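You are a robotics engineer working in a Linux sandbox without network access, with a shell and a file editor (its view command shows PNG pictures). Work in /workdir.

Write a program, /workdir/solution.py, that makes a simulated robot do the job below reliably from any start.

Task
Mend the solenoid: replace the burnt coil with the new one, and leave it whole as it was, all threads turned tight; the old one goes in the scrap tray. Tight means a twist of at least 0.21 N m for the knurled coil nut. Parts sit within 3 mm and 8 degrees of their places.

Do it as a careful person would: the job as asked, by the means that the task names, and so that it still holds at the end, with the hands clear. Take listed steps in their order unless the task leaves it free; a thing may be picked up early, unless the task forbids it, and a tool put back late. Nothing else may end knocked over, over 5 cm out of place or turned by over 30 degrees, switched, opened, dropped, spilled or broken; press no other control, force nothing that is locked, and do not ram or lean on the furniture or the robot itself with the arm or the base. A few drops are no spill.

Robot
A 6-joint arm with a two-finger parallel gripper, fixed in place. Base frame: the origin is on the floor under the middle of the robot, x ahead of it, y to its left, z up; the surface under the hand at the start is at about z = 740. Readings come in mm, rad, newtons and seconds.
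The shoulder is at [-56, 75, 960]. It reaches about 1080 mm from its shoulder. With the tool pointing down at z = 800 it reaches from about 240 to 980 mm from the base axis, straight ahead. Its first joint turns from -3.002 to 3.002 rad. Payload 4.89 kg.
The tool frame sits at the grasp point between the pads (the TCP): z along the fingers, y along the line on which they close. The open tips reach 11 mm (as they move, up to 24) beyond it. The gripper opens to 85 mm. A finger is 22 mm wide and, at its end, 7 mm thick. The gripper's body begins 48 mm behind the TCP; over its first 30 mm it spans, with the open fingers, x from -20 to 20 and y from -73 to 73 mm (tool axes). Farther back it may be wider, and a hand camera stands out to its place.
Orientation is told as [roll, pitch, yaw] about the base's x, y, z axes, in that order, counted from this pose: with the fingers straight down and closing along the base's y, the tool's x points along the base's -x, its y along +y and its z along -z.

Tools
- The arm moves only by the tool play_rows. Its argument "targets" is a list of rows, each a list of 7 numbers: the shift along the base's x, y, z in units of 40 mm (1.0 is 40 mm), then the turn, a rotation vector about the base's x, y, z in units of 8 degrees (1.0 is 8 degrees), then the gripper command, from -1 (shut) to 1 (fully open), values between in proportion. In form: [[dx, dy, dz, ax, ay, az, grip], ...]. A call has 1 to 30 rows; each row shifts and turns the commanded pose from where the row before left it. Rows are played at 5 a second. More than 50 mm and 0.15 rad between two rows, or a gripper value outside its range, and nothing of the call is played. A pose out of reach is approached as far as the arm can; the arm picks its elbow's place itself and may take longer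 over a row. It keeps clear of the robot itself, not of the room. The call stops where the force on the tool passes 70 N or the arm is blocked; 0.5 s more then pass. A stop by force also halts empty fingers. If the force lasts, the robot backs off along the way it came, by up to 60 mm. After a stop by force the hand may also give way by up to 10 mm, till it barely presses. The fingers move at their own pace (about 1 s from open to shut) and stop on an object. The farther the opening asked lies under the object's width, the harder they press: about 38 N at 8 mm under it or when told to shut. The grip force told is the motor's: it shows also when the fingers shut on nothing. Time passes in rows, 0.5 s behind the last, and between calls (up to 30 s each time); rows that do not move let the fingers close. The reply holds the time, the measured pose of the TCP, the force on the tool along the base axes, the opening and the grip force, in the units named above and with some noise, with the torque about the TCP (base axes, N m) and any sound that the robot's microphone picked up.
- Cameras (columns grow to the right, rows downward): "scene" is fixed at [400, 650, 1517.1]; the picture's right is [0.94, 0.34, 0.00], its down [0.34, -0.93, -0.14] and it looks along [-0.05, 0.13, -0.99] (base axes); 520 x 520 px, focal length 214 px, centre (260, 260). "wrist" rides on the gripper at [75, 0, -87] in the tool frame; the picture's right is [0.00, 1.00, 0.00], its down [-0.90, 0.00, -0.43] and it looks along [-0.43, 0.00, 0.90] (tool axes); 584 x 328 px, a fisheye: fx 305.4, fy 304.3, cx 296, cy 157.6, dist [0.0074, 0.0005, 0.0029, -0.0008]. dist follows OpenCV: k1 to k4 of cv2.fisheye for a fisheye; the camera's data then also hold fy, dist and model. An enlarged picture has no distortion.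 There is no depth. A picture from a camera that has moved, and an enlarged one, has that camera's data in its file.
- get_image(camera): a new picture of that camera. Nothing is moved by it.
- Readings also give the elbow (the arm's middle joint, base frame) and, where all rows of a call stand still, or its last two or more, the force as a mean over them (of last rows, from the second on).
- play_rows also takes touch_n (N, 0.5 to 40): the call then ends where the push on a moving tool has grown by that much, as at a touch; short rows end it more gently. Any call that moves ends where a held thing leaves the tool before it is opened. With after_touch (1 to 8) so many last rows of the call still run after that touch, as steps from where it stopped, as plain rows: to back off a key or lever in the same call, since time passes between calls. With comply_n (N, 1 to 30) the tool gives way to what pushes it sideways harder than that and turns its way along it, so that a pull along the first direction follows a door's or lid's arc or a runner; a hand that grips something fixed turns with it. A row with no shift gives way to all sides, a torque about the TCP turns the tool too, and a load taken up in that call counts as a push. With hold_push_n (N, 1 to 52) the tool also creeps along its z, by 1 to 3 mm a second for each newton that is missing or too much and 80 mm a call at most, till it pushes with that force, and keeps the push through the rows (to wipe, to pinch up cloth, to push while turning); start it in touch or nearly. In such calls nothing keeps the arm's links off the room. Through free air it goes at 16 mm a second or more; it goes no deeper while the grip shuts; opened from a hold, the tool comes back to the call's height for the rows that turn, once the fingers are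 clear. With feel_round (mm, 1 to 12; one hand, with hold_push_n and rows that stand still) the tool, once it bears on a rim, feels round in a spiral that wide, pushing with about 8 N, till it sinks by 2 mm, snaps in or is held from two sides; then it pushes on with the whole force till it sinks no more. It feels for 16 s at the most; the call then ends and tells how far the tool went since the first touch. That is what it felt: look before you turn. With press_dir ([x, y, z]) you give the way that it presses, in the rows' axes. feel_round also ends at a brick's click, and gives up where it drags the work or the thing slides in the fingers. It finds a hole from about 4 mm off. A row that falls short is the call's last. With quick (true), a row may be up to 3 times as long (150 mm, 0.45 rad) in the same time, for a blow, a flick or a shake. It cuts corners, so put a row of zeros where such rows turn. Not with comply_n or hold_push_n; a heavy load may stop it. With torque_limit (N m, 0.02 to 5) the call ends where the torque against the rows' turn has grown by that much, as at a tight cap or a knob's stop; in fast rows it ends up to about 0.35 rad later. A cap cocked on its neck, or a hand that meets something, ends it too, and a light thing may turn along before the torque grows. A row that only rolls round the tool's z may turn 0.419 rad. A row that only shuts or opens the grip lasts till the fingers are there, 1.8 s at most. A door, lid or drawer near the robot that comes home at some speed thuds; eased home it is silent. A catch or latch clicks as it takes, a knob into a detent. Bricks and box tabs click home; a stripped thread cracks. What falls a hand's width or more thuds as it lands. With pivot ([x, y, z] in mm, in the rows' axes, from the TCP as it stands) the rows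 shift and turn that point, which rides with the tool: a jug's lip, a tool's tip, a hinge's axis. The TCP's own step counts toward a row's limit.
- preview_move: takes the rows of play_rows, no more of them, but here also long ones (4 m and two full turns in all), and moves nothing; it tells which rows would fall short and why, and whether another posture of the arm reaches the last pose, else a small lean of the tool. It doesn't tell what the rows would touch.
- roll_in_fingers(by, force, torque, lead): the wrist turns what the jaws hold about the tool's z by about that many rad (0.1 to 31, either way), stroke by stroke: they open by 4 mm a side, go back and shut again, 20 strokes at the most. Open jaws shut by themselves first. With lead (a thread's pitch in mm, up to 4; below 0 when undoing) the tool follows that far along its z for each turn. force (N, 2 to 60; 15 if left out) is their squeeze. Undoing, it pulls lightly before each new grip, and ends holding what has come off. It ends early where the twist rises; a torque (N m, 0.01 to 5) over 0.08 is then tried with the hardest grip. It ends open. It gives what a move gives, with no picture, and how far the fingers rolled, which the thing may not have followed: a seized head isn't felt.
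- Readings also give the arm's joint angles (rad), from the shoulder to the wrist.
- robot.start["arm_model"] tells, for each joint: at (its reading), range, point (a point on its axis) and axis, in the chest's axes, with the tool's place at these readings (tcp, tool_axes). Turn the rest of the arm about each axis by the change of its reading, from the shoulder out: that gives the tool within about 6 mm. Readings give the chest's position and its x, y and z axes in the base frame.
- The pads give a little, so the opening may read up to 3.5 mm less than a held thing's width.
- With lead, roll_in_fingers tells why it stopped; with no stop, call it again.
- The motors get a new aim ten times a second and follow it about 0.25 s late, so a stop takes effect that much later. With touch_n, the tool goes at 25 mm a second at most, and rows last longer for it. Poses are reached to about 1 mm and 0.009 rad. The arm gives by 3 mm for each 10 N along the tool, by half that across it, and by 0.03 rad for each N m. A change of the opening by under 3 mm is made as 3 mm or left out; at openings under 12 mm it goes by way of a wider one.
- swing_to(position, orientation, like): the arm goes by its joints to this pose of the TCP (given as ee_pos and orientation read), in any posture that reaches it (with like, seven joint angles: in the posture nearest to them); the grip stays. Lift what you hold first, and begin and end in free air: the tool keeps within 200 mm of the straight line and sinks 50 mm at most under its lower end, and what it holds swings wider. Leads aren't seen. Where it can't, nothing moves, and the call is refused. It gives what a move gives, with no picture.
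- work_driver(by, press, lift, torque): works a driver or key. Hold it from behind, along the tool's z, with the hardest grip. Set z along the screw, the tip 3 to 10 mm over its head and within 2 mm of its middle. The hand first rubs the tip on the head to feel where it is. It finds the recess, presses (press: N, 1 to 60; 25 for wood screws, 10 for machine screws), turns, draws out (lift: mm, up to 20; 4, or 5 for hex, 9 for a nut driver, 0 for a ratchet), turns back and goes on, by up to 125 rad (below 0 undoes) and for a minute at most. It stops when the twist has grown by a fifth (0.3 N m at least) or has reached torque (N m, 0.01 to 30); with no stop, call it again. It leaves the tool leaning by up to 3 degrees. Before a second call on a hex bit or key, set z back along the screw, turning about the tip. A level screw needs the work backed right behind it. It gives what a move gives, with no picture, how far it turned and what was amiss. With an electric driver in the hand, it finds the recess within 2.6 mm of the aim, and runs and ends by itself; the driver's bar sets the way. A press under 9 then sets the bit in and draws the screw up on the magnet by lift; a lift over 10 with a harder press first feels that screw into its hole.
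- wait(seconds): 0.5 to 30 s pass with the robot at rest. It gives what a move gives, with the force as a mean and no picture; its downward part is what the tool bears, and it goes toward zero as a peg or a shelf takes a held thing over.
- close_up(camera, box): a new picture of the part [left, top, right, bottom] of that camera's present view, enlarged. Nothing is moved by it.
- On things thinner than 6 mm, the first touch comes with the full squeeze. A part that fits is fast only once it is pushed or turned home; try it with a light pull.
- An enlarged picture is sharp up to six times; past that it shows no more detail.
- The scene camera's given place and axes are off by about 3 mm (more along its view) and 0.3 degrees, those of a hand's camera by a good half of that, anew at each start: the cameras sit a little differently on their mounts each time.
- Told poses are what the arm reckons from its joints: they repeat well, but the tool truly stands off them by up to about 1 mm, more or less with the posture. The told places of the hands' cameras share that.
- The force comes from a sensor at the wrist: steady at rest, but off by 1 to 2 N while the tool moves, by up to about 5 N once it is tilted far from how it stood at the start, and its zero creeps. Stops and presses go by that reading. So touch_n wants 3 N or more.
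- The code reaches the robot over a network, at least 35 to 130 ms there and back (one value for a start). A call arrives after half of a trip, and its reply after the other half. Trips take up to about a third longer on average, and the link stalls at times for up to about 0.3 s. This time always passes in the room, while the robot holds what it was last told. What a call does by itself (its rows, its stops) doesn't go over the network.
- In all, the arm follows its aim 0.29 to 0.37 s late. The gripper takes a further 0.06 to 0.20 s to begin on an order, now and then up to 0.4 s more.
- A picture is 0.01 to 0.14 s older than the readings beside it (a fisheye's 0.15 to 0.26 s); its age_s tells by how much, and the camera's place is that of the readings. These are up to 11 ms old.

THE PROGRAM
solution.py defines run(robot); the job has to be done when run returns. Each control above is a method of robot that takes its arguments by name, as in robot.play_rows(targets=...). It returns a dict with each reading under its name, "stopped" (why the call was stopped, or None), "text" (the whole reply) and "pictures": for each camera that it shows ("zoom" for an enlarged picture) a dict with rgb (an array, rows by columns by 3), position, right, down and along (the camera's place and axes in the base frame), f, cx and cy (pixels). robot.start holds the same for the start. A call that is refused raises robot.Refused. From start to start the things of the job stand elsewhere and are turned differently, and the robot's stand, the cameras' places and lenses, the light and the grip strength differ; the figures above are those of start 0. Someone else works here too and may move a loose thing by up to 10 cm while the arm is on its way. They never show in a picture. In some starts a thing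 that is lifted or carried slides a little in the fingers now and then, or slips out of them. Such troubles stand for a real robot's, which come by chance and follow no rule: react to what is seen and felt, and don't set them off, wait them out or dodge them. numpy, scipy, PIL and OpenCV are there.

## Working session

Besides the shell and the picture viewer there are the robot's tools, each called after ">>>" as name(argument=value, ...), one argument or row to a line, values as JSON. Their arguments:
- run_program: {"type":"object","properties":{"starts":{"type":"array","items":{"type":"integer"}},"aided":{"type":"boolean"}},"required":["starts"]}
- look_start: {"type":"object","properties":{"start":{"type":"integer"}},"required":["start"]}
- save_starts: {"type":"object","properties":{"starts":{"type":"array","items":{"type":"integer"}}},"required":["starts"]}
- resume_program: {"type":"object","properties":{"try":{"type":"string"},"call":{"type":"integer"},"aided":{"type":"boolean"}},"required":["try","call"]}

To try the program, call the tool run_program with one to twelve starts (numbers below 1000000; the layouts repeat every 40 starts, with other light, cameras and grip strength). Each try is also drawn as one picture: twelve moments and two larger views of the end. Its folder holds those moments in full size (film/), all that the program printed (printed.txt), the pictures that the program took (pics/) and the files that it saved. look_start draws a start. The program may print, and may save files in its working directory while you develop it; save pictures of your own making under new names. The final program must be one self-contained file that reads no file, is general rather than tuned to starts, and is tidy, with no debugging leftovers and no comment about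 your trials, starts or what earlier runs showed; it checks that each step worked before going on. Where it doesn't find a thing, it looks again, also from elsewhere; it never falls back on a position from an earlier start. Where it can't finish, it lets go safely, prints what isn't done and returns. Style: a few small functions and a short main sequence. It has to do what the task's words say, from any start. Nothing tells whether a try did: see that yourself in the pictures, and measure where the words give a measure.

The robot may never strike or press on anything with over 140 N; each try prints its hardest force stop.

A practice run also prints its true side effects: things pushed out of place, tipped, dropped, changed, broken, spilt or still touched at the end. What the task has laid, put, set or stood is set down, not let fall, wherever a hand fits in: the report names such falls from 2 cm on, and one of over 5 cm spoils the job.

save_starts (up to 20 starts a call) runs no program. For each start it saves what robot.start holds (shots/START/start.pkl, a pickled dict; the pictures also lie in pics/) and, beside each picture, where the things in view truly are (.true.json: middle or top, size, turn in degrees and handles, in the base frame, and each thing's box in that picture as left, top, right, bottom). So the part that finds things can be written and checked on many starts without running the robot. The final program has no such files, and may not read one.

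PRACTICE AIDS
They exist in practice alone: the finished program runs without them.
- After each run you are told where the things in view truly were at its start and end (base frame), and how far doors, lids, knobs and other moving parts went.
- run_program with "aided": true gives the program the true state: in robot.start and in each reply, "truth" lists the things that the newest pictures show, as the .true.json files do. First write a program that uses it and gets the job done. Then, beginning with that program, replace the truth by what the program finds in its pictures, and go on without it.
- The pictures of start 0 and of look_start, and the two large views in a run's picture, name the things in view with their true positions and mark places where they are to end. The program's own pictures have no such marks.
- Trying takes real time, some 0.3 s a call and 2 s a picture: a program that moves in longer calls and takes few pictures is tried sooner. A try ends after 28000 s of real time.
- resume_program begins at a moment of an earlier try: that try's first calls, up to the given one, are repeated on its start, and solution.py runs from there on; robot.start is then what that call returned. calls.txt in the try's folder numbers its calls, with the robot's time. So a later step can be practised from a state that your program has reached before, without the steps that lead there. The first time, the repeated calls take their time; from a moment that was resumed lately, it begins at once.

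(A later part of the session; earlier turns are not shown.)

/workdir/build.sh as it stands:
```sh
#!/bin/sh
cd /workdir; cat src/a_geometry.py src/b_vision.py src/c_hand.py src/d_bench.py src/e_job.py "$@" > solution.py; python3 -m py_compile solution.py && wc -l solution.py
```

```bash
cd /workdir && cat src/c_hand.py src/d_bench.py
```

```text
FINGERTIPS = 23.5  # beyond the grasp point
WRIST_RANGE = 2.75


class Hand:
    """The gripper. In its frame the fingers point along -z and close along y, and the camera sits towards -x."""

    def __init__(self, robot):
        self.robot, self.opening, self.held, self.grip = robot, 85, None, None
        self.read(robot.start)
        self.aim = self.at
        self.skew = wrapped(robot.start["joint angles"][0] - bearing(place(self.at)))

    def read(self, reply):
        self.at = pose(reply["ee_pos"], Rotation.from_euler("xyz", reply["orientation"]).as_matrix())
        self.width, self.twist = reply["gripper_width"], reply["ft_torque"][2]

    def middle(self, point):
        """The yaw that leaves the wrist in the middle of its range."""
        return bearing(point) + self.skew

    def coordinates(self, frame):
        """Place, tilt and yaw, the yaw counted so that the wrist stays within its range."""
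        tilt, middle = Rotation.align_vectors(frame[:3, 2], Z)[0].as_rotvec(), self.middle(place(frame))
        return np.r_[place(frame), tilt, middle + wrapped(bearing(turn(-tilt) @ frame[:3, 0]) - middle)]

    def way(self, *goals, speed=150):
        """Poses from the present aim through the goals, five to the second."""
        points = [self.coordinates(self.aim)]
        for end in map(self.coordinates, goals):
            change = end - points[-1]
            count = int(max(norm(change[:3]) * 5 / speed, norm(change[3:]) / 0.135)) + 1
            points += list(np.linspace(points[-1], end, count + 1)[1:])
        return [pose(p[:3], turn(p[3:6]) @ turn(p[6] * Z)) for p in points[1:]]

    def rows(self, poses):
        return [[*(place(b) - place(a)) / 40, *np.degrees(rotvec(b @ inv(a))) / 8, self.opening / 42.5 - 1]
                for a, b in zip([self.aim] + poses, poses)]

    def move(self, *goals, speed=150, **limits):
        """Go through the goals; True if the robot stopped on the way."""
        poses = self.way(*goals, speed=speed)
        for first in range(0, len(poses), 30):
            lot = poses[first:first + 30]
            reply = self.robot.play_rows(targets=self.rows(lot), **limits)
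            self.read(reply)
            shift, swing = place(self.at) - place(lot[-1]), rotvec(self.at @ inv(lot[-1]))
            self.aim = nudged(lot[-1], shift * (1 if norm(shift) > 1.5 else 0.3),
                              swing * (1 if norm(swing) > 0.015 else 0.3))
            if self.held:
                self.held.at = self.at @ self.grip
                if self.width < 10 or "left the tool" in (reply["stopped"] or ""):
                    name, self.held = self.held.name, None
                    self.robot.wait(seconds=4)
                    raise Trouble(f"the {name} slipped out of the fingers")
            if reply["stopped"]:
                return True
        return False

    def rest(self):
        self.move(self.aim, self.aim)

    def lean(self, point):
        """The turn by which the fingers have to lean outwards to reach the point from above."""
        outwards = turn(bearing(point) * Z) @ X
        for angle in np.radians([0, 3, 6, 9, 12, 16, 20, 25, 30, 36]):
            swing = angle * np.cross(outwards, Z)
            above = nudged(level(point, self.middle(point)), 65 * Z + 5 * outwards, swing)
            if "would fall short" not in self.robot.preview_move(targets=self.rows(self.way(above)[::-4][::-1])):
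                return swing
        raise Trouble("the place is out of reach")

    def open(self, opening):
        self.held, self.opening = None, min(opening, 85)
        self.move(*[self.aim] * 3)

    def close_on(self, part, width):
        self.open(0)
        if abs(self.width - width) > 5:
            raise Trouble(f"the fingers missed the {part.name}")

    def hold(self, part):
        if part.shape is NUT and part.upright():
            part.at = level(place(part.at), bearing(self.at[:, 0]))
        self.held, self.grip = part, inv(self.at) @ part.at


# Heights over the middle of a seated coil.
BENCH_TOP, DECK, NUT_SEATED, NUT_FREE = -92, -22, 28.5, 38.5
# Tops of the valve's plate, body and coil.
VALVE_TOPS = np.vstack([box(np.linspace(*xs, 12), np.linspace(*ys, 18), [z]) for xs, ys, z in
                        (((-45, 45), (-75, 75), -81), ((-38, 38), (-54, 54), -24), ((-34, 19), (-20, 20), 35))])
TRAY_RIM = np.vstack([box((-65, 65), np.arange(-85, 86, 5), [15]), box(np.arange(-65, 66, 5), (-85, 85), [15])])
COIL_RESTS = (0 * X, QUARTER * X, -QUARTER * X, QUARTER * Y, -0.7 * Y, np.pi * X)


def gaps(points, hand, opening, load=None):
    """How far each point lies beside, and how far under, the fingers, knuckles, body, camera and load of a hand."""
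    half = opening / 2
    blocks = [(-11, 11, half, half + 9, -FINGERTIPS), (-12, 12, half, half + 16, -2), (-18, 18, half, half + 33, 18),
              (-20, 20, 0, 68, 48), (-40, 40, 0, 45, 78), (-100, 0, 0, 30, 65)]
    if load is not None:
        blocks.append((load[:, 0].min(), load[:, 0].max(), 0, np.abs(load[:, 1]).max(), load[:, 2].min()))
    x0, x1, y0, y1, z0 = np.transpose(blocks)[..., None]
    x, y, z = carried(inv(hand), points).T
    return np.max([x0 - x, x - x1, y0 - np.abs(y), np.abs(y) - y1], axis=0), z0 - z


class Bench:
    """What is known of the work place, and the ways to find, pick up and put down its parts."""

    def __init__(self, robot):
        self.robot, self.hand = robot, Hand(robot)
        self.tray = Part("scrap tray", RED, TRAY, (0, 1, 5), least=0.7, bulk=TRAY_RIM)
        self.valve = Part("valve", BROWN, COIL + [(NUT[0][0] + NUT_SEATED * Z, 0, None)], (0, 1, 2, 5), bulk=VALVE_TOPS)
        self.nut = Part("coil nut", BRASS, NUT, (0, 1, 2, 5), (0 * X, QUARTER * Y), least=0.85)
        self.old = Part("burnt coil", BROWN, COIL, range(6), COIL_RESTS)
        self.new = Part("new coil", BLUE, COIL, range(6), COIL_RESTS)
        self.top, self.camera_error, self.bumps = 740.0, np.zeros(3), [np.zeros(3)]
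        self.wide, self.wide_from = View(robot.start["pictures"]["wrist"]), self.hand.at

    def from_valve(self, point):
        return np.inf if self.valve.at is None else norm((point - place(self.valve.at))[:2])

    def obstacles(self, but):
        known = [part for part in (self.valve, self.tray, self.nut, self.old, self.new) if part.at is not None]
        return np.vstack([carried(part.at, part.points if part.bulk is None else part.bulk)
                          for part in known if part is not but] + self.bumps)

    def raised(self, frame):
        """The pose, as high as it takes to clear the bench and what stands on it; with a load, no higher."""
        hand, points = self.hand, self.obstacles(self.hand.held)
        load = carried(hand.grip, hand.held.points) if hand.held else box((-11, 11), [hand.width / 2], [-FINGERTIPS])
        lift = self.top + (20 if hand.held in (self.nut, self.new) else 55) - carried(frame, load)[:, 2].min()
        frame = nudged(frame, (lift if hand.held else max(lift, 0)) * Z)
        while True:
            aside, under = gaps(points, frame, hand.width, load)
            if (under + 2 * np.maximum(aside - 12, 0)).min() > 12:
                return frame
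            frame = pose(place(frame) + 3 * Z, frame)

    def travel(self, *goals):
        """Go through the goals, or just above them where they lie low."""
        hand, rise = self.hand, self.raised(self.hand.aim)
        if place(rise)[2] > place(hand.aim)[2] + 4 and hand.move(rise, speed=50, touch_n=25):
            raise Trouble("the hand is caught")
        if hand.move(*map(self.raised, hand.way(*map(self.raised, goals), speed=125)), speed=240):
            raise Trouble("the arm stopped on its way")

    def look_over(self, point, height=185):
        spot = at_height(point * np.clip(norm(point[:2]), 380, 1000 - 0.55 * height) / norm(point[:2]), self.top + height)
        self.travel(level(spot, self.hand.middle(spot)))
        self.hand.opening = 85

    def sees(self, part, guesses, free=None, least=None):
        """Take a close picture of the first guess's place, and note the part's pose if it is there."""
        self.hand.rest()
        point = carried(self.wide_from @ inv(self.hand.at), place(guesses[0]))
        half = self.wide.picture["f"] * (part.radius + 25) / norm(point - self.wide.origin)
        middle, size = self.wide.pixels(point)[0], self.wide.hsv.shape[1::-1]
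        corners = np.clip([middle - half, middle + half], 0, size).astype(int)
        if (corners[1] - corners[0] < half).any():
            return False
        picture = self.robot.close_up(camera="wrist", box=corners.ravel().tolist())["pictures"]["zoom"]
        view = View(picture, self.wide.white, self.hand.at[:3, :3] @ self.camera_error)
        score, at = recognise(view, part, guesses, free or part.free)
        if score < (least or part.least) or part.lowest(at) < self.top - 15:
            return False
        part.at = at
        return True

    def ground(self, part, point):
        """What a part at that place would stand on: the valve's deck or the bench."""
        on_deck = part is self.valve or self.from_valve(point) < 30
        return at_height(point, self.top + (DECK - BENCH_TOP) * on_deck)

    def confirms(self, part):
        point = place(part.at)
        self.look_over(point)
        return self.sees(part, part.ways_to_lie(self.ground(part, point)) + [part.at])

    def find(self, part, near=None):
        """Look for the part at its last place, then from high over that place and from all round it."""
        if part.at is not None and self.confirms(part):
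            return
        near = place(part.at) if near is None else near
        height = self.top + (DECK - BENCH_TOP) * (part is self.valve) + min(part.radius, 30) / 2
        for offset in [0 * Z, *circle(220, 0, 6)]:
            self.look_over(near + offset, 320)
            self.hand.rest()
            picture = self.robot.get_image(camera="wrist")["pictures"]["wrist"]
            self.wide, self.wide_from = View(picture, None if self.valve.at is None else self.wide.white), self.hand.at
            for spot in sorted(self.wide.patches(part, height)[:10], key=lambda spot: norm(spot - near))[:5]:
                if self.sees(part, part.ways_to_lie(self.ground(part, spot))) and self.confirms(part):
                    return
        raise Trouble(f"the {part.name} is not to be seen")

    def choose_grip(self, part):
        """The hand's pose and the width for a grip, and its turn from the grip that would serve best.

        That one has the camera on the terminals' side, or on the side that is to come up when the part is tipped.
        """
        x, _, z = part.at[:3, :3].T
        if part is not self.nut:
            best, costs = bearing(x if abs(x[2]) < 0.7 else -z), {0: 0, np.pi: 1, QUARTER: 4, -QUARTER: 4}
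        elif part.upright():
            best, costs = bearing(self.valve.at[:, 0]), {off: abs(off) for off in np.arange(-11, 13) * np.pi / 12}
        else:
            best, costs = bearing(z), {0: 0, np.pi: 0}
        choices, points, lean = [], self.obstacles(part), self.hand.lean(place(part.at) + 20 * Z)
        for off, cost in costs.items():
            hand = nudged(level(place(part.at), best + off), 0, lean) @ pose((20 if part is self.nut else 9) * Z)
            across = carried(inv(hand) @ part.at, part.points)[:, 1]
            hand, width = hand @ pose((across.min() + across.max()) / 2 * Y), np.ptp(across)
            if abs(wrapped(best + off - self.hand.middle(place(hand)))) < WRIST_RANGE:
                room = 3 if self.from_valve(place(hand)) < 10 else np.maximum(*gaps(points, hand, width + 12)).min()
                askew = 30 * abs(hand[2, 1])
                choices.append((min(room, 3) - cost - askew, hand, width, 0 if part is self.nut else off))
        return max(choices, key=lambda choice: choice[0])[1:]

    def pick(self, part):
        """Grip the part after a last look from just above it; gives the turn from the best grip."""
        hand = self.hand
        planned, width, _ = self.choose_grip(part)
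        hand.opening = min(width + 12, 85)
        self.travel(planned)
        if not (self.sees(part, [part.at]) or self.sees(part, [part.at], free=(0, 1, 5), least=0.6)):
            raise Trouble(f"the {part.name} is no longer there")
        grip, width, off = self.choose_grip(part)
        hand.opening = min(width + 12, 85)
        self.travel(grip)
        if hand.move(grip, speed=25, touch_n=6):
            raise Trouble(f"the fingers met something on their way to the {part.name}")
        hand.close_on(part, width)
        hand.hold(part)
        return off

    def lower(self, goal, touch):
        """Feel the way down to the goal and let go there."""
        hand, part = self.hand, self.hand.held
        above = pose(at_height(place(goal), place(hand.aim)[2]), goal)
        touched = hand.move(above, nudged(goal, 6 * Z), speed=25, touch_n=touch + 3)
        touched = touched or hand.move(nudged(goal, -12 * Z), speed=8, touch_n=touch)
        if not touched or place(hand.at)[2] > place(goal)[2] + 18:
            self.bumps.append(place(part.at))
            raise Trouble(f"the {part.name} did not come to rest where it should")
        hand.open(hand.width + 12)

    def lay(self, spot, swing=None, tip=0.0):
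        """Set the held part down on a spot, with the wrist turned from its middle by swing and tipped camera up."""
        hand, middle, lean = self.hand, self.hand.middle(spot), self.hand.lean(spot + 40 * Z)
        as_it_is = np.clip(wrapped(bearing(hand.aim[:, 0]) - middle), -2.6, 2.6)
        goals = [hand.held.resting(spot, turn(lean) @ turn((middle + yaw) * Z) @ turn(pitch * Y) @ hand.grip[:3, :3])
                 @ inv(hand.grip) for yaw, pitch in ((as_it_is, 0), (as_it_is if swing is None else swing, tip))]
        self.travel(*goals)
        self.lower(goals[-1], 4)

    def free_spot(self, side=0.0):
        """A place with room for the held part, in front of the valve or that far round to its left."""
        points = self.obstacles(self.hand.held)
        spots = [carried(self.valve.at, turn(-(side + angle) * Z) @ (-far * X) + BENCH_TOP * Z)
                 for far in (130, 160, 190) for angle in (0, 0.35, -0.35, 0.7, -0.7)]
        return max(spots, key=lambda spot: min(norm((points - spot)[:, :2], axis=1).min(), 70))

    def fetch(self, part):
        """Pick the part up. True if it is held ready to be fitted; else it is set down in a better way."""
        off, hand = self.pick(part), self.hand
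        askew = part is self.nut and part.lowest(part.at) > self.top + 3
        square = off == 0 and hand.at[2, 2] > 0.997 and not askew
        if square and part.upright():
            return True
        if square:
            self.lay(self.free_spot(), -1.8, np.radians(65))  # tipped this way, the hand points away from the forearm
        else:
            self.lay(self.free_spot(), off / 2)
        return False

    def put_on_valve(self, height, touch):
        hand, part = self.hand, self.hand.held
        seat = nudged(self.valve.at, height * Z)
        self.travel(pose(place(hand.aim), seat @ inv(hand.grip)), seat @ inv(hand.grip))
        if not self.sees(part, [part.at]):
            raise Trouble(f"the {part.name} has shifted in the fingers")
        hand.hold(part)
        self.lower(seat @ inv(hand.grip), touch)

    def let_go(self):
        if self.hand.held:
            self.lay(self.free_spot(), 0)
        elif self.hand.opening == 0:
            self.hand.open(self.hand.width + 12)
```

```bash
cd /workdir && cat src/e_job.py; echo ------; cat src/z_dev.py; echo ------; cat src/z_stress.py; echo -----; cat t10.py; cat rep.sh brief.sh
```

```text
PITCH = 1.75
SWING = 2.5  # a stroke on the nut turns it by twice this
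STROKE_LEAD = PITCH * SWING / np.pi
TIGHT = 0.3  # N m; 0.21 is asked for


def over_nut(bench, height, swing):
    """The hand's pose on a nut that stands so high, with the wrist turned from its middle by swing."""
    point = place(bench.valve.at) + (height + 20) * Z
    return level(point, bench.hand.middle(point) + swing)


def grip_nut(bench, height, swing):
    hand, grip = bench.hand, over_nut(bench, height, swing)
    hand.open(40)
    if place(hand.at)[2] > place(grip)[2] + 15:
        bench.travel(grip)
        if hand.move(grip, speed=25, touch_n=6):
            raise Trouble("the fingers met something on their way to the nut")
    hand.move(grip)
    hand.close_on(bench.nut, 28)


def nut_height(bench):
    """How high the nut stands on the stud; None if it is not on it."""
    bench.look_over(place(bench.valve.at))
    if bench.sees(bench.nut, [nudged(bench.valve.at, (NUT_SEATED + 5) * Z)], free=[2], least=0.6):
        return (place(bench.nut.at) - place(bench.valve.at))[2]
    return None


def snug_up(bench, zero):
    """Turn on in small steps; True once the twist shows that the nut is tight."""
    hand, twists = bench.hand, []
    for _ in range(30):
        step = nudged(hand.aim, 0, -0.015 * Z)
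        hand.move(step, step)
        twists.append(hand.twist - zero)
        if np.sum(np.array(twists) > TIGHT) >= 2 or np.sum(np.array(twists) > 0.8 * TIGHT) >= 7:
            return True
    return False


def find_parts(bench):
    """Find tray, valve and new coil; measure the valve's axis from two sides and its height by touch."""
    hand, valve, nut = bench.hand, bench.valve, bench.nut
    scene = View(bench.robot.get_image(camera="scene")["pictures"]["scene"])
    valve.at = None
    bench.find(bench.tray, [*scene.patches(bench.tray, bench.top), place(hand.at)][0])
    bench.find(valve, place(bench.tray.at))
    sights = []
    for swing in (-QUARTER, QUARTER):
        bench.travel(over_nut(bench, NUT_SEATED + 40, swing))
        if not (bench.sees(valve, [valve.at]) and bench.sees(nut, [nudged(valve.at, NUT_SEATED * Z)])):
            raise Trouble("the nut on the valve is not to be seen")
        sights.append((place(nut.at), hand.at[:3, :3], bearing(valve.at[:, 0])))
    middle = (sights[0][0] + sights[1][0]) / 2
    hand.opening = 0
    bench.travel(level(middle, hand.middle(middle)))
    if not hand.move(nudged(hand.aim, (middle[2] + FINGERTIPS - 6 - place(hand.aim)[2]) * Z), speed=8, touch_n=3):
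        raise Trouble("the nut on the valve is not to be felt")
    middle[2] = place(hand.at)[2] - FINGERTIPS - 6.5
    bench.camera_error += np.mean([(middle - seen) @ axes for seen, axes, _ in sights], axis=0)
    valve.at = level(middle - NUT_SEATED * Z, sights[0][2] + wrapped(sights[1][2] - sights[0][2]) / 2)
    bench.top, bench.old.at = place(valve.at)[2] + BENCH_TOP, valve.at
    bench.find(bench.new, place(valve.at))
    return True


def take_off_nut(bench):
    hand, height = bench.hand, nut_height(bench)
    if height is None:
        bench.find(bench.nut)
        return True
    for _ in range(13):
        grip_nut(bench, height, -SWING)
        if not hand.move(nudged(hand.aim, 8 * Z), speed=10, touch_n=8):
            bench.nut.at = nudged(hand.at, -20 * Z)
            hand.hold(bench.nut)
            bench.lay(bench.free_spot(1.2))
            return True
        height = min(height + STROKE_LEAD, NUT_FREE)
        hand.move(over_nut(bench, height, SWING))
    raise Trouble("the nut does not come off")


def scrap_old_coil(bench):
    bench.find(bench.tray)
    bench.find(bench.old)
    inside = np.abs(carried(inv(bench.tray.at) @ bench.old.at, bench.old.points)[:, :2]) < (65, 85)
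    if inside.all() and bench.old.lowest(bench.old.at) < bench.top + 10:
        return True
    bench.pick(bench.old)
    bench.lay(at_height(place(bench.tray.at), bench.top + 4))
    return False


def fit_new_coil(bench):
    bench.find(bench.new)
    error = inv(bench.valve.at) @ bench.new.at
    if norm(place(error)) < 2.8 and norm(rotvec(error)) < np.radians(6):
        return True
    if bench.fetch(bench.new):
        bench.put_on_valve(0, 10)
    return False


def put_on_nut(bench):
    hand, height = bench.hand, nut_height(bench)
    if height is None:
        bench.find(bench.nut)
        if bench.fetch(bench.nut):
            bench.put_on_valve(NUT_FREE, 4)
        return False
    zero = hand.twist
    for _ in range(13):
        grip_nut(bench, height, SWING)
        height = max(height - STROKE_LEAD, NUT_SEATED)
        if hand.move(over_nut(bench, height, 0.3 - SWING), torque_limit=0.13) and snug_up(bench, zero):
            hand.open(40)
            height = nut_height(bench)
            return height is not None and height < NUT_SEATED + 2
    raise Trouble("the nut does not come tight")


def carry_out(bench, step):
    """Repeat a step till it sees that its work is done."""
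    troubles = []
    for _ in range(30):
        try:
            bench.let_go()
            if step(bench):
                return True
        except (Trouble, bench.robot.Refused) as trouble:
            print(f"{step.__name__}: {trouble}")
            troubles.append(str(trouble))
            if troubles.count(str(trouble)) == 4 and "slipped" not in str(trouble):
                break
    return False


def withdraw(bench):
    bench.let_go()
    bench.look_over(place(bench.hand.at) * 0.8, 320)
    return True


def run(robot):
    bench = Bench(robot)
    steps = [find_parts, take_off_nut, scrap_old_coil, fit_new_coil, put_on_nut]
    while steps and carry_out(bench, steps[0]):
        steps.pop(0)
    carry_out(bench, withdraw)
    print("Not done: " + ", ".join(step.__name__ for step in steps) if steps else "The solenoid is mended.")
------


import builtins, time as _time, traceback
LOG = open('log.txt', 'w')
def log(*a): builtins.print(*a, file=LOG, flush=True)
def print(*a): builtins.print(*a); log('PRINT', *a)
class Logged:
    def __init__(s, robot):
        s._r = robot; s.start = robot.start; s.Refused = robot.Refused; s.n = 0; s.truth = None; s.t = 0
    def __getattr__(s, name):
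        def call(**kw):
            s.n += 1
            try: r = getattr(s._r, name)(**kw)
            except s.Refused as e: log(f' #{s.n} REFUSED {name} {e}'); raise
            if name in ('get_image', 'close_up'):
                s.truth = r.get('truth'); log(f' #{s.n} {name} {kw}')
            elif name == 'preview_move':
                if 'would fall short' in r: log(f' #{s.n} preview', r['text'][:150].replace('\n', ' '))
            else:
                t = kw.get('targets'); s.t = r['time_s']
                what = '' if t is None else f"n={len(t)} d={np.round(np.sum(t,0)[:3]*40,1).tolist()} r={np.round(np.radians(np.sum(t,0)[3:6]*8),2).tolist()}"
                skip = ('truth','stopped','text','time_s','ee_pos','orientation','force','mean force','ft_torque','gripper_width','grasp_force','joint angles','elbow','chest position','chest axes','pictures',"joints allow a turn about the tool's z of")
                more = {k: (r[k][:70] if isinstance(r[k], str) else r[k]) for k in r if k not in skip}
                log(f" #{s.n} {r['time_s']} {what} { {k: v for k, v in kw.items() if k != 'targets'} or ''} -> {r['ee_pos']} {r['orientation']} F{r.get('mean force', r['force'])} T{r['ft_torque'][2]} w{r['gripper_width']} g{r['grasp_force']} {more or ''}")
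            return r
        return call
_recognise = recognise
def recognise(view, part, guesses, free):
    t0 = _time.process_time(); score, at = _recognise(view, part, guesses, free)
    names = {'coil nut': 'knurled coil nut', 'valve': 'burnt coil'}; note = ''
    for t in ROBOT.truth or []:
        if t['name'] == names.get(part.name, part.name):
            c = place(at) if part.name in ('coil nut', 'scrap tray') else carried(at, [-7.5, 0, 0])
            note = f"err {np.round(c - t.get('centre', t.get('top')), 1).tolist()} true yaw {t['yaw']} tilt {t.get('tilt')}"
    log(f"SEES {part.name} {score:.3f} {np.round(place(at),1).tolist()} yaw {np.degrees(bearing(at[:,0])):.1f} z-axis {np.round(at[:3,2],2).tolist()} {note} cpu {_time.process_time()-t0:.1f}")
    im = view.picture['rgb'][:, :, ::-1].copy()
    im[cv2.morphologyEx(np.uint8(view.mask(part.colour)), cv2.MORPH_GRADIENT, np.ones((2, 2))) > 0] = (255, 0, 255)
    im[cv2.morphologyEx(view.draw(part.shape, at), cv2.MORPH_GRADIENT, np.ones((2, 2))) > 0] = (0, 255, 0)
    cv2.putText(im, f'{part.name} {score:.2f}', (3, 36), 0, 0.7, (0, 255, 255), 2)
    cv2.imwrite(f's{ROBOT.n:03d}.jpg', im)
    return score, at
_carry_out = carry_out
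def carry_out(bench, step):
    log('STEP', step.__name__); return _carry_out(bench, step)
_run = run
def run(robot):
    global ROBOT
    ROBOT = Logged(robot)
    _run(ROBOT)
    print('calls', ROBOT.n, 'time', ROBOT.t)
------
def toss(bench, part, rng):
    hand = bench.hand
    for _ in range(4):
        try:
            bench.let_go()
            if part is bench.nut and nut_height(bench) is not None:
                grip_nut(bench, NUT_FREE, 0); bench.nut.at = nudged(hand.at, -20 * Z); hand.hold(part)
            else:
                bench.find(part); bench.pick(part)
            a, d = rng.uniform(-2.4, 0.2), rng.uniform(75, 150)
            p = carried(bench.valve.at, turn(a * Z) @ (-d * X) + BENCH_TOP * Z)
            bench.travel(level(p, hand.middle(p) + rng.uniform(-1.2, 1.2)))
            hand.move(nudged(hand.aim, 8 * Z, hand.aim[:3, 1] * rng.uniform(-0.5, 0.5)))
            hand.open(hand.width + 6); bench.robot.wait(seconds=4)
            hand.move(level(place(hand.aim), bearing(hand.aim[:, 0])))
            print(f'TOSS {part.name} from {d:.0f} mm'); return
        except Trouble as t: print('toss:', t)
def seat_nut(bench):
    if nut_height(bench) is not None: return True
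    return put_on_nut(bench)
def _run(robot):
    bench = Bench(robot); rng = np.random.default_rng(int(sum(robot.start['ee_pos']) * 10))
    ok = all(carry_out(bench, s) for s in (find_parts, take_off_nut))
    for part, step, n in ((bench.old, scrap_old_coil, 1), (bench.new, fit_new_coil, 3), (bench.nut, seat_nut, 4)):
        for i in range(n):
            if ok: toss(bench, part, rng); t = ROBOT.t; ok = carry_out(bench, step); print('RECOVERED' if ok else 'LOST', round(ROBOT.t - t))
    carry_out(bench, withdraw)
-----
import pickle,json,time,numpy as np
exec(open('solution.py').read().split('import builtins')[0])
class R: pass
for s in range(20):
    r=R(); r.start=pickle.load(open(f'shots/{s}/start.pkl','rb')); b=Bench(r)
    T={t['name']:t for f in('scene','wrist') for t in (lambda d:d if isinstance(d,list) else d['things'])(json.load(open(f'shots/{s}/pics/000_{f}.true.json')))}
    P=View(r.start['pictures']['scene']).patches(b.tray,740); print(len(P),round(norm((P[0]-T['scrap tray']['top'])[:2])),end=' | ')
print()
b.valve.at=level([573,643,832],np.pi/4); b.tray.at=level([735,509,755],np.pi/4); b.hand.width=40
h=b.hand; h.aim=h.at=level([450,760,771],-1); b.new.at=level([450,760,762],-1); h.hold(b.new); h.aim=b.raised(h.aim)
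g=b.valve.at@inv(h.grip); t=time.time()
W=h.way(*map(b.raised,h.way(*map(b.raised,(pose(place(h.aim),g),g)),speed=125)),speed=240); print(time.time()-t)
print([(round(b.from_valve(place(w))),round(b.new.lowest(w@h.grip)-740)) for w in W]); A=np.array(h.rows(W)); print(norm(A[:,:3],axis=1).max()*40,np.radians(norm(A[:,3:6],axis=1).max()*8))
#!/bin/bash
# short report of a run's logs
for d in "$@"; do echo "== $d"; grep -E "^(PRINT|STEP|SEES)|REFUSED" $d/log.txt | cut -c1-${W:-150}; done
#!/bin/bash
for d in "$@"; do echo "== $d: $(grep -c SEES $d/log.txt) looks"; grep -E "^PRINT|REFUSED" $d/log.txt | cut -c1-150; done
```

```bash
cd /workdir && sed -i "s/T\['scrap tray'\]\['top'\]/T['scrap tray'].get('top',T['scrap tray'].get('centre'))/" t10.py && python3 t10.py
```

```text
1 8 | 1 39 | 1 64 | 1 21 | 1 22 | 1 50 | 1 47 | 1 21 | 1 63 | 1 52 | 1 92 | 1 15 | 1 55 | 1 57 | 1 17 | 1 28 | 1 29 | 1 68 | 1 15 | 1 30 | 
0.028377294540405273
[(170, 20), (170, 20), (170, 20), (170, 20), (170, 20), (170, 20), (170, 20), (170, 20), (170, 20), (170, 20), (170, 20), (170, 20), (170, 20), (170, 20), (151, 20), (132, 20), (113, 38), (94, 74), (75, 104), (57, 134), (38, 140), (19, 140), (0, 140)]
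40.64206906369038 0.12752844024267532
```

```bash
cd /workdir && ./build.sh src/z_dev.py
```

```text
688 solution.py
```

>>> run_program(
  starts=[3,11,12,13],
  aided=true,
)

```text
start 3: the program ran to its end; ended at 608 s after 271 calls; force stops 0; side effects: none; picture: runs/022_start3/film.png
truly, at the start (base frame, mm): new coil middle [468.0, 583.0, 762.0], turned -8.0 degrees; knurled coil nut middle [573.0, 643.0, 860.0], turned -45.0 degrees; burnt coil middle [567.0, 638.0, 832.0], turned -45.0 degrees; scrap tray top [735.0, 509.0, 744.0], turned -45.0 degrees
truly, at the end (base frame, mm): new coil middle [567.0, 638.0, 832.0], turned -45.0 degrees; knurled coil nut middle [573.0, 643.0, 860.0], turned 111.0 degrees; burnt coil middle [730.0, 503.0, 766.0], turned -45.0 degrees; scrap tray top [735.0, 509.0, 744.0], turned -45.0 degrees; scrap tray middle [735.0, 509.0, 755.0], turned -45.0 degrees
put_on_nut: the coil nut slipped out of the fingers
The solenoid is mended.
calls 271 time 607.5

start 11: the program ran to its end; ended at 582 s after 247 calls; force stops 0; side effects: none; picture: runs/022_start11/film.png
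truly, at the start (base frame, mm): new coil middle [476.0, 580.0, 762.0], turned 60.0 degrees; knurled coil nut middle [643.0, 502.0, 860.0], turned -45.0 degrees; burnt coil middle [638.0, 497.0, 832.0], turned -45.0 degrees; scrap tray top [806.0, 368.0, 744.0], turned -45.0 degrees
truly, at the end (base frame, mm): new coil middle [638.0, 496.0, 832.0], turned -45.0 degrees; knurled coil nut middle [643.0, 502.0, 860.0], turned 112.0 degrees; burnt coil middle [800.0, 360.0, 766.0], turned -45.0 degrees; scrap tray top [806.0, 368.0, 744.0], turned -45.0 degrees; scrap tray middle [806.0, 368.0, 755.0], turned -45.0 degrees
The solenoid is mended.
calls 247 time 582.4

start 12: the program ran to its end; ended at 576 s after 258 calls; force stops 0; side effects: none; picture: runs/022_start12/film.png
truly, at the start (base frame, mm): new coil middle [410.0, 687.0, 762.0], turned -172.0 degrees; knurled coil nut middle [537.0, 608.0, 860.0], turned -45.0 degrees; burnt coil middle [532.0, 603.0, 832.0], turned -45.0 degrees; scrap tray top [700.0, 474.0, 744.0], turned -45.0 degrees
truly, at the end (base frame, mm): new coil middle [532.0, 603.0, 832.0], turned -46.0 degrees; knurled coil nut middle [537.0, 608.0, 860.0], turned 102.0 degrees; burnt coil middle [694.0, 467.0, 766.0], turned -45.0 degrees; scrap tray top [700.0, 474.0, 744.0], turned -45.0 degrees; scrap tray middle [700.0, 474.0, 755.0], turned -45.0 degrees
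The solenoid is mended.
calls 258 time 576.2

start 13: the program ran to its end; ended at 624 s after 274 calls; force stops 0; side effects: none; picture: runs/022_start13/film.png
truly, at the start (base frame, mm): new coil middle [378.0, 883.0, 762.0], turned -151.0 degrees; knurled coil nut middle [573.0, 643.0, 860.0], turned -45.0 degrees; burnt coil middle [567.0, 638.0, 832.0], turned -45.0 degrees; scrap tray top [735.0, 509.0, 744.0], turned -45.0 degrees
truly, at the end (base frame, mm): new coil middle [567.0, 638.0, 832.0], turned -45.0 degrees; knurled coil nut middle [573.0, 643.0, 860.0], turned 112.0 degrees; burnt coil middle [730.0, 503.0, 766.0], turned -45.0 degrees; scrap tray top [735.0, 509.0, 744.0], turned -45.0 degrees; scrap tray middle [735.0, 509.0, 755.0], turned -45.0 degrees
The solenoid is mended.
calls 274 time 624.3
```

```bash
cd /workdir && ./rep.sh runs/022_start3 runs/022_start13; grep -n "torque_limit" runs/022_start1[12]/log.txt | cut -c1-260
```

```text
== runs/022_start3
STEP find_parts
SEES scrap tray 0.953 [735.1, 508.2, 755.0] yaw 45.0 z-axis [0.0, 0.0, 1.0] err [0.1, -0.8, 0.0] true yaw -45.0 tilt 0 cpu 0.3
SEES scrap tray 0.962 [735.1, 508.1, 755.0] yaw 45.0 z-axis [0.0, 0.0, 1.0] err [0.1, -0.9, 0.0] true yaw -45.0 tilt 0 cpu 0.3
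SEES valve 0.895 [572.6, 644.8, 827.2] yaw 44.3 z-axis [0.0, 0.0, 1.0] err [0.3, 1.5, -4.8] true yaw -45.0 tilt 0 cpu 0.6
SEES valve 0.917 [573.4, 643.6, 829.2] yaw 45.5 z-axis [0.0, 0.0, 1.0] err [1.2, 0.2, -2.8] true yaw -45.0 tilt 0 cpu 0.6
SEES valve 0.910 [571.8, 642.0, 830.4] yaw 45.3 z-axis [0.0, 0.0, 1.0] err [-0.5, -1.3, -1.6] true yaw -45.0 tilt 0 cpu 0.1
SEES coil nut 0.987 [571.6, 642.5, 860.0] yaw 44.4 z-axis [0.0, 0.0, 1.0] err [-1.4, -0.5, 0.0] true yaw -45.0 tilt 0 cpu 0.1
SEES valve 0.912 [572.0, 644.1, 830.6] yaw 45.1 z-axis [0.0, 0.0, 1.0] err [-0.3, 0.8, -1.4] true yaw -45.0 tilt 0 cpu 0.1
SEES coil nut 0.989 [572.1, 644.0, 859.6] yaw 47.6 z-axis [0.0, 0.0, 1.0] err [-0.9, 1.0, -0.4] true yaw -45.0 tilt 0 cpu 0.0
SEES new coil 0.967 [467.8, 589.2, 762.5] yaw 82.4 z-axis [0.03, 0.02, 1.0] err [-1.2, -1.2, 0.7] true yaw -8.0 tilt 0 cpu 1.7
SEES new coil 0.941 [468.7, 589.8, 761.6] yaw 81.7 z-axis [-0.01, 0.01, 1.0] err [-0.4, -0.6, -0.3] true yaw -8.0 tilt 0 cpu 1.7
STEP take_off_nut
SEES coil nut 0.986 [571.9, 643.3, 860.9] yaw 45.2 z-axis [0.0, 0.0, 1.0] err [-1.1, 0.3, 0.9] true yaw -45.0 tilt 0 cpu 0.0
STEP scrap_old_coil
SEES scrap tray 0.969 [734.9, 509.1, 755.0] yaw 45.1 z-axis [0.0, 0.0, 1.0] err [-0.1, 0.1, 0.0] true yaw -45.0 tilt 0 cpu 0.4
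SEES burnt coil 0.936 [572.8, 644.0, 830.9] yaw 45.6 z-axis [-0.02, -0.02, 1.0] err [0.5, 0.7, -1.2] true yaw -45.0 tilt 0 cpu 1.7
SEES burnt coil 0.931 [572.8, 644.1, 830.9] yaw 45.0 z-axis [-0.02, -0.01, 1.0] err [0.5, 0.8, -1.3] true yaw -45.0 tilt 0 cpu 0.1
SEES scrap tray 0.866 [734.7, 508.9, 755.0] yaw 45.1 z-axis [0.0, 0.0, 1.0] err [-0.3, -0.1, 0.0] true yaw -45.0 tilt 0 cpu 0.3
SEES burnt coil 0.921 [735.2, 508.9, 765.8] yaw 45.9 z-axis [-0.02, -0.03, 1.0] err [0.0, 0.5, -0.5] true yaw -45.0 tilt 0 cpu 1.6
STEP fit_new_coil
SEES new coil 0.941 [468.5, 589.8, 762.2] yaw 81.8 z-axis [-0.01, 0.0, 1.0] err [-0.6, -0.6, 0.2] true yaw -8.0 tilt 0 cpu 1.7
SEES new coil 0.951 [468.6, 590.4, 761.5] yaw 82.2 z-axis [-0.0, 0.0, 1.0] err [-0.5, -0.0, -0.5] true yaw -8.0 tilt 0 cpu 0.1
SEES new coil 0.952 [571.9, 643.0, 902.4] yaw 44.9 z-axis [-0.01, 0.0, 1.0] err [-0.4, -0.3, -0.6] true yaw -45.0 tilt 0 cpu 0.1
SEES new coil 0.955 [572.0, 643.9, 831.1] yaw 45.6 z-axis [-0.01, -0.0, 1.0] err [-0.2, 0.5, -0.9] true yaw -45.0 tilt 0 cpu 1.5
STEP put_on_nut
SEES coil nut 0.097 [571.9, 643.3, 846.8] yaw 45.2 z-axis [0.0, 0.0, 1.0] err [145.9, -63.7, 100.8] true yaw 92.0 tilt 0 cpu 0.0
SEES coil nut 0.991 [425.3, 706.8, 744.5] yaw -5.6 z-axis [0.0, 0.0, 1.0] err [-0.7, -0.2, -1.5] true yaw 92.0 tilt 0 cpu 0.6
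SEES coil nut 0.988 [425.2, 706.8, 745.9] yaw -0.5 z-axis [0.0, 0.0, 1.0] err [-0.8, -0.2, -0.1] true yaw 92.0 tilt 0 cpu 0.1
PRINT put_on_nut: the coil nut slipped out of the fingers
SEES coil nut 0.097 [571.9, 643.3, 847.1] yaw 45.2 z-axis [0.0, 0.0, 1.0] err [145.9, -63.7, 101.1] true yaw 93.0 tilt 0 cpu 0.0
SEES coil nut 0.991 [425.1, 706.4, 745.1] yaw 4.0 z-axis [0.0, 0.0, 1.0] err [-0.9, -0.6, -0.9] true yaw 93.0 tilt 0 cpu 0.5
SEES coil nut 0.987 [425.1, 706.6, 745.7] yaw 1.0 z-axis [0.0, 0.0, 1.0] err [-0.9, -0.4, -0.3] true yaw 93.0 tilt 0 cpu 0.0
SEES coil nut 0.951 [571.4, 643.8, 887.4] yaw 44.3 z-axis [0.0, -0.0, 1.0] err [-0.6, 0.8, -0.6] true yaw 93.0 tilt 0 cpu 0.0
SEES coil nut 0.875 [571.9, 643.3, 872.2] yaw 45.2 z-axis [0.0, 0.0, 1.0] err [-1.1, 0.3, 1.2] true yaw 93.0 tilt 0 cpu 0.0
SEES coil nut 0.776 [571.9, 643.3, 862.3] yaw 45.2 z-axis [0.0, 0.0, 1.0] err [-1.1, 0.3, 2.3] true yaw 111.0 tilt 0 cpu 0.0
STEP withdraw
PRINT The solenoid is mended.
PRINT calls 271 time 607.5
== runs/022_start13
STEP find_parts
SEES scrap tray 0.951 [735.7, 508.5, 755.0] yaw 45.0 z-axis [0.0, 0.0, 1.0] err [0.7, -0.5, 0.0] true yaw -45.0 tilt 0 cpu 0.4
SEES scrap tray 0.953 [735.5, 507.7, 755.0] yaw 45.0 z-axis [0.0, 0.0, 1.0] err [0.5, -1.3, 0.0] true yaw -45.0 tilt 0 cpu 0.4
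SEES valve 0.888 [573.5, 645.7, 825.3] yaw 44.4 z-axis [0.0, 0.0, 1.0] err [1.1, 2.5, -6.7] true yaw -45.0 tilt 0 cpu 0.5
SEES valve 0.911 [574.7, 643.8, 827.7] yaw 45.5 z-axis [0.0, 0.0, 1.0] err [2.4, 0.5, -4.3] true yaw -45.0 tilt 0 cpu 0.6
SEES valve 0.904 [572.7, 642.5, 828.7] yaw 45.2 z-axis [0.0, 0.0, 1.0] err [0.5, -0.8, -3.3] true yaw -45.0 tilt 0 cpu 0.1
SEES coil nut 0.987 [572.5, 643.1, 858.8] yaw 53.9 z-axis [0.0, 0.0, 1.0] err [-0.5, 0.1, -1.2] true yaw -45.0 tilt 0 cpu 0.1
SEES valve 0.911 [574.1, 642.9, 829.4] yaw 44.9 z-axis [0.0, 0.0, 1.0] err [1.8, -0.4, -2.6] true yaw -45.0 tilt 0 cpu 0.1
SEES coil nut 0.982 [574.2, 642.9, 858.3] yaw 44.8 z-axis [0.0, 0.0, 1.0] err [1.2, -0.1, -1.7] true yaw -45.0 tilt 0 cpu 0.1
SEES new coil 0.579 [670.7, 768.4, 802.7] yaw 144.1 z-axis [0.44, 0.52, 0.73] err [298.7, -119.0, 40.1] true yaw -151.0 tilt 0 cpu 1.7
SEES new coil 0.963 [382.9, 877.8, 762.0] yaw 118.0 z-axis [-0.02, -0.01, 1.0] err [8.4, -11.8, 0.0] true yaw -151.0 tilt 0 cpu 1.4
SEES new coil 0.957 [382.4, 876.4, 761.5] yaw -60.8 z-axis [-0.0, 0.0, 1.0] err [0.8, -0.0, -0.5] true yaw -151.0 tilt 0 cpu 1.5
STEP take_off_nut
SEES coil nut 0.971 [573.3, 643.0, 861.7] yaw 45.1 z-axis [0.0, 0.0, 1.0] err [0.3, -0.0, 1.7] true yaw -45.0 tilt 0 cpu 0.0
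STEP scrap_old_coil
SEES scrap tray 0.970 [736.3, 509.0, 755.0] yaw 44.8 z-axis [0.0, 0.0, 1.0] err [1.3, 0.0, 0.0] true yaw -45.0 tilt 0 cpu 0.4
SEES burnt coil 0.937 [574.4, 644.0, 830.9] yaw 45.7 z-axis [-0.02, -0.02, 1.0] err [2.2, 0.6, -1.3] true yaw -45.0 tilt 0 cpu 1.6
SEES burnt coil 0.932 [574.5, 644.3, 830.2] yaw 44.7 z-axis [-0.02, -0.02, 1.0] err [2.2, 1.1, -2.0] true yaw -45.0 tilt 0 cpu 0.1
SEES scrap tray 0.872 [736.3, 509.0, 755.0] yaw 44.9 z-axis [0.0, 0.0, 1.0] err [1.3, -0.0, 0.0] true yaw -45.0 tilt 0 cpu 0.3
SEES burnt coil 0.919 [736.1, 508.7, 766.2] yaw 45.5 z-axis [-0.02, -0.03, 1.0] err [0.9, 0.4, -0.1] true yaw -45.0 tilt 0 cpu 1.6
STEP fit_new_coil
SEES new coil 0.956 [382.5, 876.7, 761.7] yaw -60.7 z-axis [0.0, 0.0, 1.0] err [0.8, 0.2, -0.3] true yaw -151.0 tilt 0 cpu 1.6
SEES new coil 0.944 [382.8, 875.4, 761.4] yaw -61.0 z-axis [-0.0, 0.0, 1.0] err [1.2, -1.1, -0.6] true yaw -151.0 tilt 0 cpu 0.1
SEES new coil 0.947 [483.0, 550.4, 761.6] yaw 35.2 z-axis [-0.01, -0.0, 1.0] err [0.9, 0.1, -0.5] true yaw -55.0 tilt 0 cpu 1.5
SEES new coil 0.935 [483.1, 550.6, 761.8] yaw 35.3 z-axis [-0.01, -0.01, 1.0] err [0.9, 0.3, -0.4] true yaw -55.0 tilt 0 cpu 0.1
SEES new coil 0.924 [572.9, 642.3, 901.9] yaw 44.4 z-axis [0.01, 0.0, 1.0] err [1.6, 0.0, -0.1] true yaw -45.0 tilt 1 cpu 0.1
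SEES new coil 0.951 [573.4, 643.2, 831.1] yaw 45.4 z-axis [-0.01, -0.01, 1.0] err [1.2, -0.1, -1.0] true yaw -45.0 tilt 0 cpu 1.6
STEP put_on_nut
SEES coil nut 0.098 [573.3, 643.0, 845.5] yaw 45.1 z-axis [0.0, 0.0, 1.0] err [146.3, -65.0, 99.5] true yaw 94.0 tilt 0 cpu 0.0
SEES coil nut 0.976 [427.9, 708.2, 744.4] yaw -0.2 z-axis [0.0, 0.0, 1.0] err [0.9, 0.2, -1.6] true yaw 94.0 tilt 0 cpu 0.5
SEES coil nut 0.980 [427.7, 707.8, 745.3] yaw -0.9 z-axis [0.0, 0.0, 1.0] err [0.7, -0.2, -0.7] true yaw 94.0 tilt 0 cpu 0.0
SEES coil nut 0.952 [573.7, 642.5, 887.1] yaw 51.7 z-axis [0.0, 0.0, 1.0] err [1.7, 0.5, -0.9] true yaw 94.0 tilt 0 cpu 0.0
SEES coil nut 0.842 [573.3, 643.0, 872.5] yaw 45.1 z-axis [0.0, 0.0, 1.0] err [0.3, -0.0, 1.5] true yaw 94.0 tilt 0 cpu 0.0
SEES coil nut 0.776 [573.3, 643.0, 862.2] yaw 45.1 z-axis [0.0, 0.0, 1.0] err [0.3, -0.0, 2.2] true yaw 112.0 tilt 0 cpu 0.0
STEP withdraw
PRINT The solenoid is mended.
PRINT calls 274 time 624.3
runs/022_start11/log.txt:212: #190 408.7 n=30 d=[-0.0, -0.3, -1.1] r=[-0.0, 0.0, -4.03] {'torque_limit': 0.13} -> [643.9, 501.8, 891.0] [-0.004, 0.0, -0.988] F[0.0, 3.0, -0.5] T0.02 w27.7 g40.9 
runs/022_start11/log.txt:213: #191 410.4 n=5 d=[-0.1, -0.4, -0.2] r=[0.0, -0.0, -0.67] {'torque_limit': 0.13} -> [643.9, 501.7, 890.9] [-0.001, 0.005, -1.656] F[3.3, 6.2, 0.1] T0.04 w27.7 g40.6 
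runs/022_start11/log.txt:218: #196 429.8 n=30 d=[0.2, -0.8, -2.3] r=[-0.01, 0.0, -4.03] {'torque_limit': 0.13} -> [643.9, 501.5, 891.0] [0.002, -0.004, -0.986] F[-0.7, 3.0, 3.1] T0.03 w28.1 g40.5 
runs/022_start11/log.txt:219: #197 431.5 n=5 d=[-0.0, -0.4, -0.7] r=[0.0, 0.0, -0.67] {'torque_limit': 0.13} -> [643.8, 501.3, 890.8] [0.0, 0.004, -1.66] F[-2.1, 2.0, 4.8] T0.02 w28.1 g40.6 
runs/022_start11/log.txt:224: #202 451.0 n=30 d=[-0.0, -1.0, -1.9] r=[0.0, -0.0, -4.03] {'torque_limit': 0.13} -> [643.8, 501.6, 889.3] [0.0, -0.005, -0.99] F[2.4, 2.1, 2.6] T0.03 w28.1 g40.7 
runs/022_start11/log.txt:225: #203 452.7 n=5 d=[-0.0, -0.4, -0.6] r=[0.0, 0.0, -0.67] {'torque_limit': 0.13} -> [643.9, 501.5, 889.1] [0.0, 0.003, -1.663] F[1.3, 4.7, 5.0] T0.01 w28.1 g41.4 
runs/022_start11/log.txt:230: #208 472.5 n=30 d=[-0.1, -0.4, -1.4] r=[-0.0, 0.0, -4.03] {'torque_limit': 0.13} -> [643.7, 501.7, 887.3] [0.0, -0.003, -0.99] F[0.8, 4.5, -0.2] T0.02 w28.1 g40.5 
runs/022_start11/log.txt:231: #209 474.2 n=5 d=[-0.0, -0.4, -0.3] r=[0.0, 0.0, -0.67] {'torque_limit': 0.13} -> [643.7, 501.6, 887.2] [0.0, 0.0, -1.656] F[-0.1, 3.9, 1.0] T0.03 w28.1 g40.5 
runs/022_start11/log.txt:236: #214 493.2 n=30 d=[-0.3, -1.0, -2.4] r=[-0.0, -0.0, -4.03] {'torque_limit': 0.13} -> [643.8, 501.9, 886.9] [0.002, 0.002, -0.989] F[0.3, 3.0, 3.6] T0.03 w28.1 g40.6 
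runs/022_start11/log.txt:237: #215 494.9 n=5 d=[-0.1, -1.3, -1.6] r=[-0.0, 0.0, -0.67] {'torque_limit': 0.13} -> [643.9, 501.9, 886.7] [-0.001, 0.004, -1.662] F[0.4, 5.1, 5.7] T0.03 w28.1 g41.0 
runs/022_start11/log.txt:242: #220 515.3 n=30 d=[-0.2, -0.2, -1.3] r=[-0.01, 0.0, -4.03] {'torque_limit': 0.13} -> [643.7, 502.1, 884.4] [-0.002, -0.004, -0.989] F[0.9, 4.0, -1.1] T0.01 w28.1 g40.7 
runs/022_start11/log.txt:243: #221 517.0 n=5 d=[-0.0, -0.5, -0.3] r=[0.0, -0.0, -0.67] {'torque_limit': 0.13} -> [643.9, 501.8, 884.2] [0.0, 0.009, -1.663] F[2.0, 6.4, -0.1] T0.04 w28.1 g40.1 
runs/022_start11/log.txt:248: #226 536.5 n=30 d=[0.1, -1.0, -2.8] r=[-0.0, 0.01, -4.03] {'torque_limit': 0.13} -> [644.0, 501.7, 884.3] [0.003, -0.004, -0.99] F[-0.9, 2.9, 2.9] T0.02 w28.1 g41.2 
runs/022_start11/log.txt:249: #227 538.3 n=5 d=[-0.3, -1.1, -1.8] r=[0.0, 0.0, -0.67] {'torque_limit': 0.13} -> [643.9, 501.6, 884.1] [0.005, 0.004, -1.658] F[0.1, 5.3, 6.5] T0.02 w28.1 g40.3 
runs/022_start11/log.txt:254: #232 559.4 n=30 d=[-0.1, -0.2, -1.1] r=[-0.01, 0.0, -4.03] {'torque_limit': 0.13} -> [644.1, 501.6, 881.3] [0.0, 0.002, -0.991] F[1.1, 4.0, 0.2] T0.03 w28.1 g40.9 
runs/022_start11/log.txt:255: #233 561.1 n=5 d=[-0.1, -0.3, -0.2] r=[-0.0, -0.0, -0.67] {'torque_limit': 0.13} -> [644.0, 500.9, 881.3] [0.0, 0.005, -1.499] F[-0.6, -1.8, -0.3] T-0.19 w28.1 g41.2 {'stopped in row 5': 'the torque grew by the amount asked; the c
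runs/022_start12/log.txt:212: #190 397.0 n=30 d=[-0.0, 0.2, -1.1] r=[0.0, 0.0, -4.03] {'torque_limit': 0.13} -> [537.8, 608.2, 890.2] [0.0, 0.004, -0.85] F[-2.4, 0.2, 0.0] T0.02 w27.6 g40.6 
runs/022_start12/log.txt:213: #191 398.7 n=5 d=[0.2, 0.2, -0.1] r=[-0.0, -0.0, -0.67] {'torque_limit': 0.13} -> [538.1, 608.3, 890.0] [-0.003, 0.001, -1.518] F[-2.9, 0.1, -0.3] T0.03 w27.6 g40.3 
runs/022_start12/log.txt:218: #196 417.6 n=30 d=[-0.0, 0.3, -1.9] r=[0.0, -0.01, -4.03] {'torque_limit': 0.13} -> [537.7, 608.5, 890.7] [-0.004, 0.002, -0.841] F[-4.3, -3.5, 6.5] T0.01 w27.6 g40.6 
runs/022_start12/log.txt:219: #197 419.3 n=5 d=[0.9, 0.3, -1.7] r=[0.0, -0.0, -0.67] {'torque_limit': 0.13} -> [538.2, 608.7, 890.5] [-0.004, 0.0, -1.513] F[-7.2, -3.4, 8.0] T0.01 w27.6 g40.3 
runs/022_start12/log.txt:224: #202 438.4 n=30 d=[0.1, 0.3, -1.4] r=[-0.0, -0.01, -4.03] {'torque_limit': 0.13} -> [538.0, 607.9, 888.4] [0.0, 0.0, -0.839] F[-1.4, -3.6, 0.0] T0.02 w27.6 g40.8 
runs/022_start12/log.txt:225: #203 440.1 n=5 d=[0.2, 0.3, -0.4] r=[0.0, -0.0, -0.67] {'torque_limit': 0.13} -> [538.0, 607.9, 888.2] [0.0, -0.002, -1.517] F[-1.5, -4.3, -0.3] T0.03 w27.6 g41.0 
runs/022_start12/log.txt:230: #208 459.0 n=30 d=[-0.1, 0.2, -1.1] r=[-0.0, 0.0, -4.03] {'torque_limit': 0.13} -> [537.9, 608.4, 886.2] [-0.003, 0.004, -0.845] F[-2.6, -1.7, -0.3] T0.02 w27.6 g40.7 
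runs/022_start12/log.txt:231: #209 460.7 n=5 d=[0.2, 0.1, -0.1] r=[-0.0, -0.0, -0.67] {'torque_limit': 0.13} -> [538.4, 608.6, 886.0] [-0.004, 0.003, -1.51] F[-3.7, -2.8, -0.1] T0.03 w27.6 g40.7 
runs/022_start12/log.txt:236: #214 479.7 n=30 d=[0.0, 0.2, -1.5] r=[-0.0, -0.01, -4.03] {'torque_limit': 0.13} -> [537.9, 608.0, 885.8] [0.0, 0.007, -0.845] F[-5.6, -4.4, 3.9] T0.03 w27.9 g40.8 
runs/022_start12/log.txt:237: #215 481.3 n=5 d=[0.2, 0.3, -0.5] r=[-0.0, -0.0, -0.67] {'torque_limit': 0.13} -> [538.2, 608.1, 885.6] [-0.003, 0.002, -1.51] F[-4.5, -4.4, 4.0] T0.02 w27.9 g40.7 
runs/022_start12/log.txt:242: #220 500.9 n=30 d=[0.1, 0.3, -1.3] r=[-0.0, -0.0, -4.03] {'torque_limit': 0.13} -> [538.0, 608.1, 883.9] [0.0, 0.005, -0.843] F[-4.7, -4.5, -0.4] T0.03 w27.9 g41.2 
runs/022_start12/log.txt:243: #221 502.6 n=5 d=[0.2, 0.2, -0.3] r=[-0.0, -0.0, -0.67] {'torque_limit': 0.13} -> [538.1, 608.2, 883.7] [0.0, 0.0, -1.513] F[-3.6, -3.4, 0.1] T0.02 w27.9 g40.7 
runs/022_start12/log.txt:248: #226 521.5 n=30 d=[-0.2, 0.3, -1.1] r=[0.0, -0.0, -4.03] {'torque_limit': 0.13} -> [537.7, 608.2, 882.2] [0.0, 0.005, -0.843] F[-3.3, -3.6, -0.2] T0.02 w27.9 g41.0 
runs/022_start12/log.txt:249: #227 523.2 n=5 d=[0.2, 0.2, -0.2] r=[-0.0, -0.0, -0.67] {'torque_limit': 0.13} -> [538.1, 608.5, 882.0] [-0.002, 0.0, -1.517] F[-2.9, -3.6, 0.0] T0.03 w27.9 g40.4 
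runs/022_start12/log.txt:254: #232 542.1 n=30 d=[0.0, 0.3, -1.0] r=[-0.0, 0.0, -4.03] {'torque_limit': 0.13} -> [538.0, 607.9, 880.6] [0.0, 0.0, -0.847] F[-1.2, -3.1, 0.0] T0.04 w27.9 g41.1 
runs/022_start12/log.txt:255: #233 543.8 n=5 d=[0.2, 0.3, -0.1] r=[-0.0, 0.0, -0.67] {'torque_limit': 0.13} -> [537.9, 609.0, 880.7] [0.0, 0.0, -1.33] F[-0.5, 1.3, -0.4] T-0.04 w27.9 g41.2 {'stopped in row 5': 'the torque grew by the amount asked; the commande
```

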